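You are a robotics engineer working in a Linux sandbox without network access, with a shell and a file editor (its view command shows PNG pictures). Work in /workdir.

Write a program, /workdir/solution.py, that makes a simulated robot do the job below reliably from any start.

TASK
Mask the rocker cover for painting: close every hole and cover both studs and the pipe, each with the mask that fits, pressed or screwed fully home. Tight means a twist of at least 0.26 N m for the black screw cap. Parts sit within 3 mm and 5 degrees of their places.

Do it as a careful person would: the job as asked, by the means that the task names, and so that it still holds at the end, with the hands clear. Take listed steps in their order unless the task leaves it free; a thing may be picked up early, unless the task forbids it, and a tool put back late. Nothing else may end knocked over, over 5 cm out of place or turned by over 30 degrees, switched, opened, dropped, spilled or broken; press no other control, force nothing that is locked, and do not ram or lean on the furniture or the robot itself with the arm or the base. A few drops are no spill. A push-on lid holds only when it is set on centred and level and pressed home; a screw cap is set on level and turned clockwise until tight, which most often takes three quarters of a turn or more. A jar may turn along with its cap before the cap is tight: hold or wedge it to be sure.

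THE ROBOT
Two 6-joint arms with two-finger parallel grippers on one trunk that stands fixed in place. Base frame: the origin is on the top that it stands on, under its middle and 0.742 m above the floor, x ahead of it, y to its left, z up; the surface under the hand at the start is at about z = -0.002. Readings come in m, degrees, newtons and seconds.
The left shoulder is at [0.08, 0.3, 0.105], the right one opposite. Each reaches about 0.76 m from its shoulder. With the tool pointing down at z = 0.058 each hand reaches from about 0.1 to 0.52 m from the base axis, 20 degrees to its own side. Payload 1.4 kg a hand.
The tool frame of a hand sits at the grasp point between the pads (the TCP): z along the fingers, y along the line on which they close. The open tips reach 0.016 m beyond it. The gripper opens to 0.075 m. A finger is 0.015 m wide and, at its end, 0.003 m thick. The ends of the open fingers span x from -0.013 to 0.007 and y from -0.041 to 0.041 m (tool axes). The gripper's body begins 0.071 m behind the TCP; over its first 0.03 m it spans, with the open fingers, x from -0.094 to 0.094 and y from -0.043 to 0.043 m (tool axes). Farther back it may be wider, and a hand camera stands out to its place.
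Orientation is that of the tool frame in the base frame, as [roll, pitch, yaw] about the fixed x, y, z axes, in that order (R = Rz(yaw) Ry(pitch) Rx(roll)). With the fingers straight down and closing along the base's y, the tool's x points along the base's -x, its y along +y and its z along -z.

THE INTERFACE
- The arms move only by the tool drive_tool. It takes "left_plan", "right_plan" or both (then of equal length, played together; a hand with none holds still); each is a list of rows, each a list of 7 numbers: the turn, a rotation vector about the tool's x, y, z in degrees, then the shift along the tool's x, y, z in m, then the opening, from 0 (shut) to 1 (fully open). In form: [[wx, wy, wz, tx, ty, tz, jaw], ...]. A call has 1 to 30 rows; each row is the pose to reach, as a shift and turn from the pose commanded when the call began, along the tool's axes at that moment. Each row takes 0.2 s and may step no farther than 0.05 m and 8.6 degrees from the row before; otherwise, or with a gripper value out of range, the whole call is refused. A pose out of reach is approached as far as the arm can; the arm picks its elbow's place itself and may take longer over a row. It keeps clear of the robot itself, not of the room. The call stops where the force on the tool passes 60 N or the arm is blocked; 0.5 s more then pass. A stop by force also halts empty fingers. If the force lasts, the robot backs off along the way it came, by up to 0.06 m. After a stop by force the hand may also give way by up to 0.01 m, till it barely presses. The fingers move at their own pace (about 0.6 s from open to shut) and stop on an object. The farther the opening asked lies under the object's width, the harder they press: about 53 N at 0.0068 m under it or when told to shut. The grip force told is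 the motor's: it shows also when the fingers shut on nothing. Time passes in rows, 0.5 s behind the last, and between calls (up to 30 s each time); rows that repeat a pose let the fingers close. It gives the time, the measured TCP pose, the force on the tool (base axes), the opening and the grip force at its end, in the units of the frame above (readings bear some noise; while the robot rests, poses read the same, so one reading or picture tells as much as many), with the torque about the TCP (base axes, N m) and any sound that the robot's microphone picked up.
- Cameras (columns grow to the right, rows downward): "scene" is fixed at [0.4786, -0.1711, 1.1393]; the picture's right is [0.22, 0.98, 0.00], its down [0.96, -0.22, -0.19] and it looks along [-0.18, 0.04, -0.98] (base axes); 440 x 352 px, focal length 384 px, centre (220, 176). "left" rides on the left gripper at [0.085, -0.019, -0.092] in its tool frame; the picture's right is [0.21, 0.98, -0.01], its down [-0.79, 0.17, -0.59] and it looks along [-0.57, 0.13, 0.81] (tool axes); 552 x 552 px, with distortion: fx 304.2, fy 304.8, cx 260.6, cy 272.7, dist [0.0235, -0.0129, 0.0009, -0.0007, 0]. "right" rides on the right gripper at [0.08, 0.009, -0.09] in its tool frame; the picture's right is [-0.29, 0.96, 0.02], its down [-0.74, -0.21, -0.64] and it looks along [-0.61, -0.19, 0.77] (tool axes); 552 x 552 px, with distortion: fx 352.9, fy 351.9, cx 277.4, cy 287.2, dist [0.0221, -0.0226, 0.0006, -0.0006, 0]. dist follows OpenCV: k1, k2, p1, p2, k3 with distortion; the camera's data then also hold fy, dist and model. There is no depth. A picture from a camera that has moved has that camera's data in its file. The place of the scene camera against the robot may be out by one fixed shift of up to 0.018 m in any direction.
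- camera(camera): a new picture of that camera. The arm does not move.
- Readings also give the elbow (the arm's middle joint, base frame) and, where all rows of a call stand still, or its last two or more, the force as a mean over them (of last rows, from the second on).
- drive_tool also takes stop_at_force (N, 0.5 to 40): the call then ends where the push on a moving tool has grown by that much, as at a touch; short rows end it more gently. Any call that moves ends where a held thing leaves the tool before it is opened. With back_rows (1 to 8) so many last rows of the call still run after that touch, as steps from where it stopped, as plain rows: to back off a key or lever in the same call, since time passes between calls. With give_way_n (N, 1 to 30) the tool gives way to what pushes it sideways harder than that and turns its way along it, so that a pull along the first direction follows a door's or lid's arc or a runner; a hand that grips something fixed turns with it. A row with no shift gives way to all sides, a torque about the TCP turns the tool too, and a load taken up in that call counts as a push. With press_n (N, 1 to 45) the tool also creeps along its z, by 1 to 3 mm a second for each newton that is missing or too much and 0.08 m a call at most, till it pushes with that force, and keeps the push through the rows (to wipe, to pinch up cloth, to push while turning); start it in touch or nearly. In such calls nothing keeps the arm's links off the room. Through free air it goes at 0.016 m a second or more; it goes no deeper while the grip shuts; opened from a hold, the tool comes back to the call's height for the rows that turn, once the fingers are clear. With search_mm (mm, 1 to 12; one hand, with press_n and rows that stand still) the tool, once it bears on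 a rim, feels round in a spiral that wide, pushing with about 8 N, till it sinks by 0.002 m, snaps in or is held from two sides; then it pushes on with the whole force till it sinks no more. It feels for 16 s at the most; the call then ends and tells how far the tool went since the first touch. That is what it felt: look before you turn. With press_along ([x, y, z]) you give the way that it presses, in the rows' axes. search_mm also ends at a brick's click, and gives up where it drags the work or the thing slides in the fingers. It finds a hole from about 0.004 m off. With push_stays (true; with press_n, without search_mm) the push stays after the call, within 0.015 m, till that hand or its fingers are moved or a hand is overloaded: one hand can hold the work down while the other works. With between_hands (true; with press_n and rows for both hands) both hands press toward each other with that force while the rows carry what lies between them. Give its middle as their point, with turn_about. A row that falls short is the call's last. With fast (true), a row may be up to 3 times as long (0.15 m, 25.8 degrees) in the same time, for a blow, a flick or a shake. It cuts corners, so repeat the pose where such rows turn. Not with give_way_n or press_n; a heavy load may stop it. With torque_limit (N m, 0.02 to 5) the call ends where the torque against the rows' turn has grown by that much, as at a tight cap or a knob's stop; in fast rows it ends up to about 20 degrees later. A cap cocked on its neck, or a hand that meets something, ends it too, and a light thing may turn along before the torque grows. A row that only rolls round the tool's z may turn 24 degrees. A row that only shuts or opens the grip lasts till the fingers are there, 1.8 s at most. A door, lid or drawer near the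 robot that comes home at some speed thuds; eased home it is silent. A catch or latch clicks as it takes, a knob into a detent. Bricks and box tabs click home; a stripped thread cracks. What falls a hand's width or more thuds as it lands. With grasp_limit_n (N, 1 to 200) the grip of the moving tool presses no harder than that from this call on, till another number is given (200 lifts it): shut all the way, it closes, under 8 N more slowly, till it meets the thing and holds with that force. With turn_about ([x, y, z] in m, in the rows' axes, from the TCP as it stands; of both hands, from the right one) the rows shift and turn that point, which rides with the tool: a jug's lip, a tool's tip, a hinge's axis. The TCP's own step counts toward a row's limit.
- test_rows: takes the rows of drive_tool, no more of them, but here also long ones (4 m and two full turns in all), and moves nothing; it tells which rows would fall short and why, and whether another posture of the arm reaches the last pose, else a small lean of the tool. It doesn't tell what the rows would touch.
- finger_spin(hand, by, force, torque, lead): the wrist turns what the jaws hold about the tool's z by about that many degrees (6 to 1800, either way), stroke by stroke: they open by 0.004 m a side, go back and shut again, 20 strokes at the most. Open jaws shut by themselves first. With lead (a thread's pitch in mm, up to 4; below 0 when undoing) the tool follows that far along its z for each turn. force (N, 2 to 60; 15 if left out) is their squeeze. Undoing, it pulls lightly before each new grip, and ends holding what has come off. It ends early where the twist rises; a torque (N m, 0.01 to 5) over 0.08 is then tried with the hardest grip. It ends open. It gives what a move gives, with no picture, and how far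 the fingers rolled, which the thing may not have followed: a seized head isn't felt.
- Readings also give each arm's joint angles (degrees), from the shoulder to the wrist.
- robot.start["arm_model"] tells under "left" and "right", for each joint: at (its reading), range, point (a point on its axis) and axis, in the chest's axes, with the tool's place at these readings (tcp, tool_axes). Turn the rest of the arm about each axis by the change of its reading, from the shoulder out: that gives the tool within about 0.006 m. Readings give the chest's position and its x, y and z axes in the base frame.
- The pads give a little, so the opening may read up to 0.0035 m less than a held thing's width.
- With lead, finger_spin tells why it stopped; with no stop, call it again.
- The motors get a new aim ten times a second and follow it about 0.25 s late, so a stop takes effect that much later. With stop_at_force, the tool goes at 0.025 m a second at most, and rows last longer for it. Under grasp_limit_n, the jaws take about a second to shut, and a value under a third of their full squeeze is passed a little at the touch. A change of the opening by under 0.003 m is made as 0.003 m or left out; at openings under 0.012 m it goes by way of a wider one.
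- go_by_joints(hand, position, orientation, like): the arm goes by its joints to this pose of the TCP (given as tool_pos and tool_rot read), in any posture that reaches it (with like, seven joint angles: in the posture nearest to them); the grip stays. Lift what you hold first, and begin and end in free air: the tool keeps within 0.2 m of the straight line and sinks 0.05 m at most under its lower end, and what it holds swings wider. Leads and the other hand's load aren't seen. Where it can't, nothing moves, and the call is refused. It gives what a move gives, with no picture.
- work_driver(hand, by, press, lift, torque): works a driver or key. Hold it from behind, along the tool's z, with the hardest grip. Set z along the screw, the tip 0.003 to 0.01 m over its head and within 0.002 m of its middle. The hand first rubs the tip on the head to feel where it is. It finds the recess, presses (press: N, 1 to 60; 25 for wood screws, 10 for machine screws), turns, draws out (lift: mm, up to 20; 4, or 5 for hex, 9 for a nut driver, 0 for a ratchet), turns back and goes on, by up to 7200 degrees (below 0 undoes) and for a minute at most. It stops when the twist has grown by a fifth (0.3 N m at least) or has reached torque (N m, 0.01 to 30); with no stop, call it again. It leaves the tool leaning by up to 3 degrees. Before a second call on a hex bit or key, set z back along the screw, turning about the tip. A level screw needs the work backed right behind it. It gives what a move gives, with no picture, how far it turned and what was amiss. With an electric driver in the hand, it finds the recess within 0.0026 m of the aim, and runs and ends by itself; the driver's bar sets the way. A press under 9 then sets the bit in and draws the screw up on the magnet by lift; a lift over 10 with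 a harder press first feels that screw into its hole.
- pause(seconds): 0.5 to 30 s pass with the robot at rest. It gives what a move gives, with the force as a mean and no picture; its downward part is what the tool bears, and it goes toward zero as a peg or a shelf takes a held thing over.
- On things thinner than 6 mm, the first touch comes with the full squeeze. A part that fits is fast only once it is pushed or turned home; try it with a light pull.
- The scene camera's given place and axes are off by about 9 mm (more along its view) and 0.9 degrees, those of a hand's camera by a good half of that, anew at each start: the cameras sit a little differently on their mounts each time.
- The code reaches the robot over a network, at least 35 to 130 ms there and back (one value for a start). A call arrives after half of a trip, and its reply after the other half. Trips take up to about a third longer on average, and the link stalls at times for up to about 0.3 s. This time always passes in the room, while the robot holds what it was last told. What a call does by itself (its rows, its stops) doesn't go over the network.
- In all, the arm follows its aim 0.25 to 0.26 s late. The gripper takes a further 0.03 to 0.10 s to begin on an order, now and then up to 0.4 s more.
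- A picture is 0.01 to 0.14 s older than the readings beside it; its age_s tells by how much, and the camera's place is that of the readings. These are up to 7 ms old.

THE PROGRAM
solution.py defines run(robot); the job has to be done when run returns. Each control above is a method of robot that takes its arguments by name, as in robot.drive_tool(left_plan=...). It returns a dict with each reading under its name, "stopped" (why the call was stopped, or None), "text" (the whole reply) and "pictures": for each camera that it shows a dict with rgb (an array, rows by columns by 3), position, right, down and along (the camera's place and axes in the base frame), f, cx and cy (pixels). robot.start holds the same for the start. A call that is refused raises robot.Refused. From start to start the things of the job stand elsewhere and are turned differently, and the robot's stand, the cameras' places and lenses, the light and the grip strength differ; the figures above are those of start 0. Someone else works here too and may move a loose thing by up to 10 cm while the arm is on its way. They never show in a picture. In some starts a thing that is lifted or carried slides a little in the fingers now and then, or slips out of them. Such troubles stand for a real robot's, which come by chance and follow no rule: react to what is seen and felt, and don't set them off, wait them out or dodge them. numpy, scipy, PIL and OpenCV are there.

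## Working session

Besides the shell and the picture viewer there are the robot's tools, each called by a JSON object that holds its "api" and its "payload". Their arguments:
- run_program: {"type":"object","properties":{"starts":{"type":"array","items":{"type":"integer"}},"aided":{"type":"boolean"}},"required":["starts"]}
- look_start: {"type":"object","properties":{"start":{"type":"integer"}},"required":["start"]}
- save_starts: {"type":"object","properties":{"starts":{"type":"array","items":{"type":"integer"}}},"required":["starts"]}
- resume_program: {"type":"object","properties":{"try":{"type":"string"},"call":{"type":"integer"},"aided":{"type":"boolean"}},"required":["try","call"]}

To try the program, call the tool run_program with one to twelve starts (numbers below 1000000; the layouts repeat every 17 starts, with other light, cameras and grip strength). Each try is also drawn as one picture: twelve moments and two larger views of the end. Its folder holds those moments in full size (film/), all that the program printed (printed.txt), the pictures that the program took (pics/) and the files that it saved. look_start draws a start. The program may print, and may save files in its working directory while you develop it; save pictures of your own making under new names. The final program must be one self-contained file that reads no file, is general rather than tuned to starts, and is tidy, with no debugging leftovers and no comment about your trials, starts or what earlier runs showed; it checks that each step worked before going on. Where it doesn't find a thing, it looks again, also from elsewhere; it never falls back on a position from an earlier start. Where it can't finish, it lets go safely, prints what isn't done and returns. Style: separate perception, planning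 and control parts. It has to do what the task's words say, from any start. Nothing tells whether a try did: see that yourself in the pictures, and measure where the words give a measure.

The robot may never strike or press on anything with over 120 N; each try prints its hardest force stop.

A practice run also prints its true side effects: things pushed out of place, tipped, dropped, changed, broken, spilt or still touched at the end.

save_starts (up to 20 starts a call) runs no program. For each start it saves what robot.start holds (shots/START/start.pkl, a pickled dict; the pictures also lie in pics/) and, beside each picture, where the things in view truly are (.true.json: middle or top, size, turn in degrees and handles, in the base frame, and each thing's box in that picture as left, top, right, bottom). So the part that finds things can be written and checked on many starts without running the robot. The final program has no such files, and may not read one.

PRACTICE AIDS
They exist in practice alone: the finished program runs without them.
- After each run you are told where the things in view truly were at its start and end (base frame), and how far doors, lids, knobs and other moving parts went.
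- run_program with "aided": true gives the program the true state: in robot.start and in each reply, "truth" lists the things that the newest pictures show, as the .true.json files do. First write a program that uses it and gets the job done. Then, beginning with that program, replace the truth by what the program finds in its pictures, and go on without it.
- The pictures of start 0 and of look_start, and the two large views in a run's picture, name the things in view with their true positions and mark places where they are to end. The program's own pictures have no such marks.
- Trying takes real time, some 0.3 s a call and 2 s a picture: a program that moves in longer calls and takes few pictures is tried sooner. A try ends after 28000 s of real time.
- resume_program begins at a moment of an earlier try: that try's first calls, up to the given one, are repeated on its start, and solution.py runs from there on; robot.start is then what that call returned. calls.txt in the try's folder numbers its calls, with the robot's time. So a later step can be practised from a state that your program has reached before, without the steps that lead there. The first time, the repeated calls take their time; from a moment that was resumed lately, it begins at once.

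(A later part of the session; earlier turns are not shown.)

```bash
cd /workdir && wc -l src/*.py && cat src/00_geometry.py src/05_dev.py src/10_models.py dev/wrap.py
```

```text
   200 src/00_geometry.py
     3 src/05_dev.py
   176 src/10_models.py
   329 src/20_views.py
   355 src/25_masks.py
   240 src/27_bench.py
   102 src/30_planning.py
   235 src/35_grasps.py
   196 src/40_control.py
   222 src/50_task.py
   399 src/55_job.py
  2457 total
"""Mask a rocker cover for painting with two soft six-joint arms.

Lengths are in metres and angles in radians. Poses are 4 x 4 matrices. The world frame lies
close to the robot's base frame, but is level and has z = 0 on the bench.
"""
import contextlib
import itertools
from dataclasses import dataclass, field, replace

import cv2
import numpy as np
from scipy.spatial import ConvexHull
from scipy.spatial.transform import Rotation

MM = 0.001
DEG = np.pi / 180
UP = np.array([0.0, 0.0, 1.0])
HANDS = ("left", "right")


# ======================================================================================
# Geometry
# ======================================================================================

def shift(x=0.0, y=0.0, z=0.0):
    """Translation; the arguments may be arrays."""
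    pose = np.tile(np.eye(4), np.broadcast(x, y, z).shape + (1, 1))
    pose[..., 0, 3], pose[..., 1, 3], pose[..., 2, 3] = x, y, z
    return pose


def turn(axis, angle):
    """Rotation about "x", "y" or "z"; the angle may be an array."""
    i, j = {"x": (1, 2), "y": (2, 0), "z": (0, 1)}[axis]
    pose = np.tile(np.eye(4), np.shape(angle) + (1, 1))
    pose[..., i, i] = pose[..., j, j] = np.cos(angle)
    pose[..., j, i], pose[..., i, j] = np.sin(angle), -np.sin(angle)
    return pose


def to_pose(twist):
    """Pose from a shift and a rotation vector."""
    twist = np.array(twist, float)
    pose = shift(*np.moveaxis(twist[..., :3], -1, 0))
    rotation = Rotation.from_rotvec(twist[..., 3:].reshape(-1, 3)).as_matrix()
    pose[..., :3, :3] = rotation.reshape(twist.shape[:-1] + (3, 3))
    return pose


def to_twist(pose):
    """Shift and rotation vector of a pose."""
    rotation = Rotation.from_matrix(pose[..., :3, :3].reshape(-1, 3, 3)).as_rotvec()
    return np.concatenate([pose[..., :3, 3], rotation.reshape(pose.shape[:-2] + (3,))], -1)


def inverse(pose):
    return np.linalg.inv(pose)


def apply(pose, points):
    """Points (n x 3) moved by one pose or by each of several."""
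    return points @ np.swapaxes(pose[..., :3, :3], -1, -2) + pose[..., None, :3, 3]


def turned_about(pose, point, rotation):
    """The pose after a turn, given as a rotation vector, about a point."""
    return shift(*point) @ to_pose(np.r_[0, 0, 0, rotation]) @ shift(*-point) @ pose


def norm(vectors):
    return np.linalg.norm(vectors, axis=-1)


def unit(vectors):
    return vectors / np.maximum(norm(vectors), 1e-12)[..., None]


def angle_between(a, b):
    return np.arccos(np.clip(np.sum(unit(a) * unit(b), -1), -1, 1))


def circle(radius, count):
    angles = np.arange(count) * 2 * np.pi / count
    return radius * np.c_[np.cos(angles), np.sin(angles)]


def block(pose, half_x, half_y, top, rounding=0.0):
    """An obstacle that stands on the bench."""
    return pose[0, 3], pose[1, 3], pose[0, 0], pose[1, 0], half_x, half_y, top, rounding


def column(point, radius, top):
    return block(shift(*point[:2]), radius, radius, top, radius)


def block_distances(blocks, points):
    """Distances (... x blocks) beside and above each block."""
    x, y, cos, sin, half_x, half_y, top, rounding = np.array(blocks, np.float32).T
    points = points.astype(np.float32)
    dx, dy = points[..., :1] - x, points[..., 1:2] - y
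    a, b = np.abs(cos * dx + sin * dy) + (rounding - half_x), np.abs(cos * dy - sin * dx) + (rounding - half_y)
    return corner_distance(a, b) - rounding, points[..., 2:3] - top


def corner_distance(a, b):
    return np.where((a > 0) & (b > 0), np.sqrt(a * a + b * b), np.maximum(a, b))


def free_distance(blocks, points):
    """Distance of points from the blocks and the bench."""
    return np.minimum(corner_distance(*block_distances(blocks, points)).min(-1), points[..., 2])


def in_sight(blocks, eyes, target, margin):
    """Whether nothing comes within `margin` of the lines from the eyes to near the target."""
    line = target + unit(eyes - target)[:, None] * np.arange(15 * MM, 0.15, 10 * MM)[:, None]
    return corner_distance(*block_distances(blocks, line)).min((1, 2)) > margin


def moved_balls(poses, balls):
    centres = apply(poses, balls[:, :3])
    return np.concatenate([centres, np.broadcast_to(balls[:, 3:], centres.shape[:-1] + (1,))], -1)


def ball_gaps(first, second):
    """Least gap between two sets of balls."""
    a, b = first[..., :3], second[..., :3]
    squares = (a * a).sum(-1)[..., None] + (b * b).sum(-1)[..., None, :] - 2 * a @ np.swapaxes(b, -1, -2)
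    return (np.sqrt(np.abs(squares)) - first[..., 3:] - second[..., None, :, 3]).min((-1, -2))


# ======================================================================================
# The arms' nominal kinematics
# ======================================================================================

SHOULDER_OFFSET, UPPER_ARM, FOREARM, WRIST = 0.02, 0.264, 0.25224, 0.074
FOREARM_BEND = -13.76 * DEG
TCP_OFFSET = np.array([0.044, 0.0, 0.1663])
JOINT_LOW = np.array([-146, -88, 2, -88, -88, -118]) * DEG
JOINT_HIGH = np.array([146, 118, 175, 88, 88, 118]) * DEG
JOINT_STIFFNESS = np.array([80.0, 80.0, 80.0, 10.0, 10.0, 10.0])
FULL_OPENING = 0.075


def link_frames(q):
    """Frames of shoulder, elbow, wrist pitch, wrist centre and tool, from the arm's root."""
    q = np.moveaxis(q, -1, 0)
    shoulder = turn("z", q[0]) @ shift(SHOULDER_OFFSET) @ turn("y", q[1])
    elbow = shoulder @ shift(z=UPPER_ARM) @ turn("y", q[2] + FOREARM_BEND)
    pitch = elbow @ shift(z=FOREARM) @ turn("y", q[3] - FOREARM_BEND)
    wrist = pitch @ shift(z=WRIST) @ turn("x", q[4])
    return shoulder, elbow, pitch, wrist, wrist @ turn("z", q[5]) @ shift(*TCP_OFFSET)


def forward(q):
    return link_frames(q)[-1]


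def solve_joints(tool):
    """Joint angles that give these tool poses; NaN where the arm is too short."""
    wrist = tool[..., :3, 3] - tool[..., :3, :3] @ TCP_OFFSET
    yaw = np.arctan2(wrist[..., 1], wrist[..., 0])
    local = turn("z", -yaw) @ tool
    pitch = np.arctan2(local[..., 0, 2], local[..., 2, 2]) % (2 * np.pi)
    swing = -np.arcsin(np.clip(local[..., 1, 2], -1, 1))
    roll = np.arctan2(local[..., 1, 0], local[..., 1, 1])
    out = norm(wrist[..., :2]) - SHOULDER_OFFSET - WRIST * np.sin(pitch)
    up = wrist[..., 2] - WRIST * np.cos(pitch)
    cosine = (out ** 2 + up ** 2 - UPPER_ARM ** 2 - FOREARM ** 2) / (2 * UPPER_ARM * FOREARM)
    bend = np.arccos(np.where(np.abs(cosine) < 1, cosine, np.nan))
    lift = np.arctan2(out, up) - np.arctan2(FOREARM * np.sin(bend), UPPER_ARM + FOREARM * np.cos(bend))
    elbow = bend - FOREARM_BEND
    return np.stack([yaw, lift, elbow, pitch - lift - elbow, swing, roll], -1)


def joint_room(q):
    """Angle left to the nearest joint limit or to a stretched elbow; negative if out of reach."""
    room = np.minimum(q - JOINT_LOW, JOINT_HIGH - q).min(-1)
    return np.nan_to_num(np.minimum(room, (q[..., 2] + FOREARM_BEND - 15 * DEG) / 2), nan=-1.0)


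def jacobian(q, point=np.zeros(3)):
    """Motion of a point of the tool, and the tool's turn, for each joint, in the root's axes."""
    shoulder, elbow, pitch, wrist, tool = link_frames(q)
    tip = apply(tool, point[None])[0]
    axes = np.array([UP, shoulder[:3, 1], elbow[:3, 1], pitch[:3, 1], wrist[:3, 0], wrist[:3, 2]])
    origins = np.array([np.zeros(3)] + [frame[:3, 3] for frame in (shoulder, elbow, pitch, wrist, wrist)])
    return np.vstack([np.cross(axes, tip - origins).T, axes.T])


def gravity_torques(q):
    """Rough torque of the arm's own weight about each joint, in N m."""
    pitch = q[..., 1:4].sum(-1)
    wrist = (0.95 + 0.5 * np.cos(q[..., 4])) * np.sin(pitch)
    elbow = wrist + 4.7 * np.sin(q[..., 1] + q[..., 2] + FOREARM_BEND)
    shoulder = elbow + 7.6 * np.sin(q[..., 1])
    swing = 0.5 * np.cos(pitch) * np.sin(q[..., 4])
    return np.stack([0 * pitch, shoulder, elbow, wrist, swing, 0 * pitch], -1)


def trace(*items): TRACE[0](*items)  # DEV
TRACE = [print]  # DEV
VERBOSE = []  # DEV
# ======================================================================================
# Models of the things and of the robot (figures in millimetres at nominal size)
# ======================================================================================

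def lathe(*rings, x=0.0, count=24):
    """Corners of a convex round solid, from (radius, height) pairs."""
    return MM * np.vstack([np.c_[circle(r, count) + [x, 0], np.full(count, z)] for r, z in rings])


def bar(length, width, low, high, bevel):
    """Corners of a block with bevelled edges."""
    x, y = length / 2, width / 2
    corners = [(x - bevel, y - bevel, high)]
    corners += [(x - a, y - b, z) for z in (low, high - bevel) for a, b in ((bevel, 0), (0, bevel))]
    return MM * np.vstack([np.array(corners) * [a, b, 1] for a in (-1, 1) for b in (-1, 1)])


# Dark openings as x, y, height above the bench and radius.
COVER_HOLES = MM * np.array(
    [(x, 0, 56, 11.7) for x in (-120, -40, 40, 120)]
    + [(-80, 39, 65, 13.7), (70, 40, 53.3, 8.8), (94, 40, 53.3, 2.7), (150, 40, 77, 4.8)]
    + [(x, y, 53, 3.9) for x in (-140, 140) for y in (-81, 81)])
BOARD_HOLES = MM * np.array([(-48, 57, 22, 11.7), (8, 57, 22, 11.7), (-48, 0, 22, 3.9), (-4, 0, 22, 3.9),
                             (-11, -54, 22, 13.7), (-27, -54, 22, 8.8)])
BRASS = ((150, 40, 66), (-214, 0, 9), (214, 0, 9))


# A mask is gripped across its top, across its foot, or lengthwise by both ends.
TOP, FOOT, ENDS = range(3)


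@dataclass(frozen=True)
class Hold:
    """A place to grip a mask: its middle, and the width across it for each closing direction."""
    middle: np.ndarray
    widths: tuple
    part: int


@dataclass(frozen=True, eq=False)
class Kind:
    """A kind of mask. Its frame has the origin at the leading end and z toward the handle."""
    name: str
    colour: str
    plug: list
    head: list
    holds: tuple
    depth: float
    is_round: bool = True
    is_keyed: bool = False
    is_screwed: bool = False

    @property
    def solids(self):
        return self.plug + self.head

    @property
    def points(self):
        return np.vstack(self.solids)

    @property
    def height(self):
        return self.points[:, 2].max()

    @property
    def width(self):
        return 2 * norm(self.points[:, :2]).max()

    @property
    def middle(self):
        return UP * self.height / 2

    @property
    def tip(self):
        """Middle of the end that meets the seat first."""
        return self.solids[0].mean(0) * [1, 1, 0]

    @property
    def radius(self):
        return norm(self.points - self.middle).max()

    @property
    def balls(self):
        return np.array([(*self.middle, self.radius)])

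    @property
    def area(self):
        """Rough area of its outline from a slanting view."""
        slanted = apply(turn("x", 45 * DEG), self.points)[:, :2].astype(np.float32)
        return 0.9 * cv2.contourArea(cv2.convexHull(slanted))

    def scaled(self, scale):
        holds = tuple(Hold(hold.middle * scale, tuple((spin, width * scale) for spin, width in hold.widths),
                           hold.part) for hold in self.holds)
        plug, head = ([solid * scale for solid in solids] for solids in (self.plug, self.head))
        return replace(self, plug=plug, head=head, holds=holds, depth=self.depth * scale)


def round_hold(height, width, part, x=0.0):
    return Hold(MM * np.array([x, 0, height]), tuple((a * DEG, width * MM) for a in range(0, 360, 10)), part)


def bar_hold(height, length, width):
    widths = tuple((a * DEG, (length if a % 180 else width) * MM) for a in range(0, 360, 90))
    return Hold(MM * height * UP, widths, TOP)


def sensor_plate(low, high):
    return np.vstack([lathe((radius, low), (radius, high), x=end * (26 - radius)) + [0, side * (14 - radius) * MM, 0]
                      for end, radius in ((-1, 7), (1, 12.4)) for side in (-1, 1)])


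# The wide holes are closed first, so that nothing small can fall into them.
KINDS = (
    Kind("black screw cap", "black", [lathe((12.8, 0), (12.8, 10))], [lathe((20.5, 10), (20.5, 16)), bar(37, 11, 16, 31, 1.5)],
         (bar_hold(24.5, 37, 11), round_hold(2, 26, FOOT)), 10 * MM, is_round=False, is_screwed=True),
    Kind("blue bung", "blue", [lathe((9.3, 0), (11.4, 16))], [lathe((16, 16), (16, 19)), lathe((7.5, 19), (7.5, 34), (6.5, 35))],
         (round_hold(27.5, 15, TOP), round_hold(7.5, 21, FOOT)), 16 * MM),
    Kind("orange sensor mask", "warm", [lathe((7.5, 0), (8.3, 1.5), (8.3, 13), x=-10), lathe((2, 6), (2.3, 13), x=14, count=8)],
         [sensor_plate(13, 17), bar(30, 12, 17, 32, 1.5)],
         (bar_hold(25.5, 30, 12), round_hold(5, 16.6, FOOT, x=-10)), 13 * MM, is_round=False, is_keyed=True),
    Kind("red pipe cap", "warm", [], [lathe((10.5, 0), (10.5, 25), (8.5, 27))],
         (round_hold(19, 21, TOP), round_hold(5, 21, FOOT)), 21 * MM),
    Kind("green stud cap", "green", [], [lathe((6.5, 0), (6.5, 20), (4.5, 22))],
         (round_hold(16, 13, TOP), round_hold(3, 13, FOOT)), 18 * MM),
    Kind("yellow bung", "yellow", [lathe((2.9, 0), (3.75, 6.5), (3.9, 14))], [lathe((8.5, 14), (8.5, 16.8)), lathe((6, 16.8), (6, 33))],
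         (round_hold(25.5, 12, TOP), round_hold(6, 7.5, FOOT)), 14 * MM),
)

# For each of these kinds, the mouths of its seats on the cover.
SEATS = (
    [(-80, 39, 65)],
    [(x, 0, 56) for x in (-120, -40, 40, 120)],
    [(80, 40, 53.3)],
    [(150, 40, 77)],
    [(-80, -42, 73.5), (80, -42, 73.5)],
    [(x, y, 53) for x in (-140, 140) for y in (-81, 81)],
)

ARM_ROOTS = {"left": shift(0.06, 0.3, 0.105), "right": shift(0.06, -0.3, 0.105)}
INWARD = {"left": -1.0, "right": 1.0}
FINGER_APEX = MM * np.array([5.0, 1.6, 16.0])
PAD_MIDDLE = MM * np.array([1.0, 0.0, 10.0])

# Sections of a finger: z, lowest x, highest x and thickness.
FINGER_SECTIONS = MM * np.array([(16, -3, 6, 3), (0, -19, 7, 6), (-22, -43, 7, 11), (-50, -90, 7, 27)])


def stand_blocks(bases):
    """The arms' base plates and feet, and the trunk between them."""
    trunk = np.mean([base[:3, 3] for base in bases], 0) - [0.065, 0, 0]
    return ([block(base, 0.04, 0.105, 0.02) for base in bases] + [column(base[:3, 3], 0.05, 0.11) for base in bases]
            + [column(trunk, 0.052, 0.07), column(trunk, 0.03, 1.0)])


def gripper_solids(opening):
    """Convex solids of the fingers and the gripper's body in the tool frame."""
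    rings = [np.array([(x, y, z) for x in (low, high) for y in (opening / 2, opening / 2 + thickness)])
             for z, low, high, thickness in FINGER_SECTIONS]
    body = MM * np.array(list(itertools.product((-94, 9), (-60, 60), (-85, -50))))
    return [np.vstack(pair) * [1, side, 1] for pair in zip(rings, rings[1:]) for side in (-1, 1)] + [body]


def hand_balls(opening, eye):
    """Balls (x, y, z, radius) that fill the hand, in the tool frame; `eye` is its camera's place."""
    balls = []
    for z in MM * np.array([14.5, 10, 5, -1, -8, -16, -25, -35, -45]):
        low, high, thickness = (np.interp(-z, -FINGER_SECTIONS[:, 0], column) for column in FINGER_SECTIONS.T[1:])
        radius = thickness / 2
        for x in np.linspace(low + radius, high - radius, 2 if z > 0 else 3):
            balls += [(x, side * (opening / 2 + radius), z, radius) for side in (-1, 1)]
    balls += [MM * np.array([x, y, -68, 23]) for x in (-80, -44, -8) for y in (-32, 0, 32)]
    balls += [MM * np.array(ball) for ball in ((-44, 0, -110, 38), (-44, 0, -160, 44), (10, 0, -100, 18), (45, 0, -100, 18))]
    return np.array(balls + [(*(eye + [8 * MM, 0, -8 * MM]), 30 * MM)])


# the job with tracing, and a verdict from the truth
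import sys; sys.path.insert(0,'/workdir/dev')
from lab import *
import core,cases,shutil
def world(R,B):
    t0=R.fixed['rocker cover']; return B.cover@inverse(shift(*t0['centre'][:2],R.fixed['mask board']['foot_top_z'][0])@turn('z',t0['yaw']*DEG))
def run(robot):
    shutil.copy('/workdir/dev/core.py','core_used.py')
    R=Log(robot); T=Tracer(R); cases.record(R,T); S={}
    init=core.Cell.__init__
    def init2(C,*a): init(C,*a); S['C']=T.cell=C
    core.Cell.__init__=init2
    try: core.run(R)
    except Exception: trace('CRASH',traceback.format_exc()[-1200:])
    try:
        C=S['C']; B=C.bench; seen=[]; t=T.now()
        if R.truth:
            R.camera(camera='scene'); seen+=R.truth
            for x in (-90,90):
                with contextlib.suppress(core.Setback): C.look_around(B.on_cover(x)[:3,3]); seen+=R.truth
            W=world(R,B); out=[]; bad=0
            for seat in B.seats:
                mid=apply(seat.home,seat.kind.middle[None])[0]
                d,tilt=min([(apply(W,np.array([t['centre']]))[0]-mid,t['tilt']) for t in seen if t['name']==seat.kind.name],key=lambda e:norm(e[0]),default=(np.ones(3),0))
                ok=norm(d[:2])<.004 and abs(d[2])<.0022 and tilt<5; bad+=not ok
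                out.append(seat.kind.name[:3]+(f'{d[2]/MM:+.1f}' if norm(d)<.03 else '-')+(f'/{tilt:.0f}' if tilt>2 and norm(d)<.03 else '')+'!'*(not ok)+'?'*(not seat.is_fast))
            trace('VERDICT',bad,f't={t:.0f}',' '.join(out))
            for arm in C.arms: C.park(arm,80)
    except Exception: trace('CRASH2',traceback.format_exc()[-600:])
    T.close()
```

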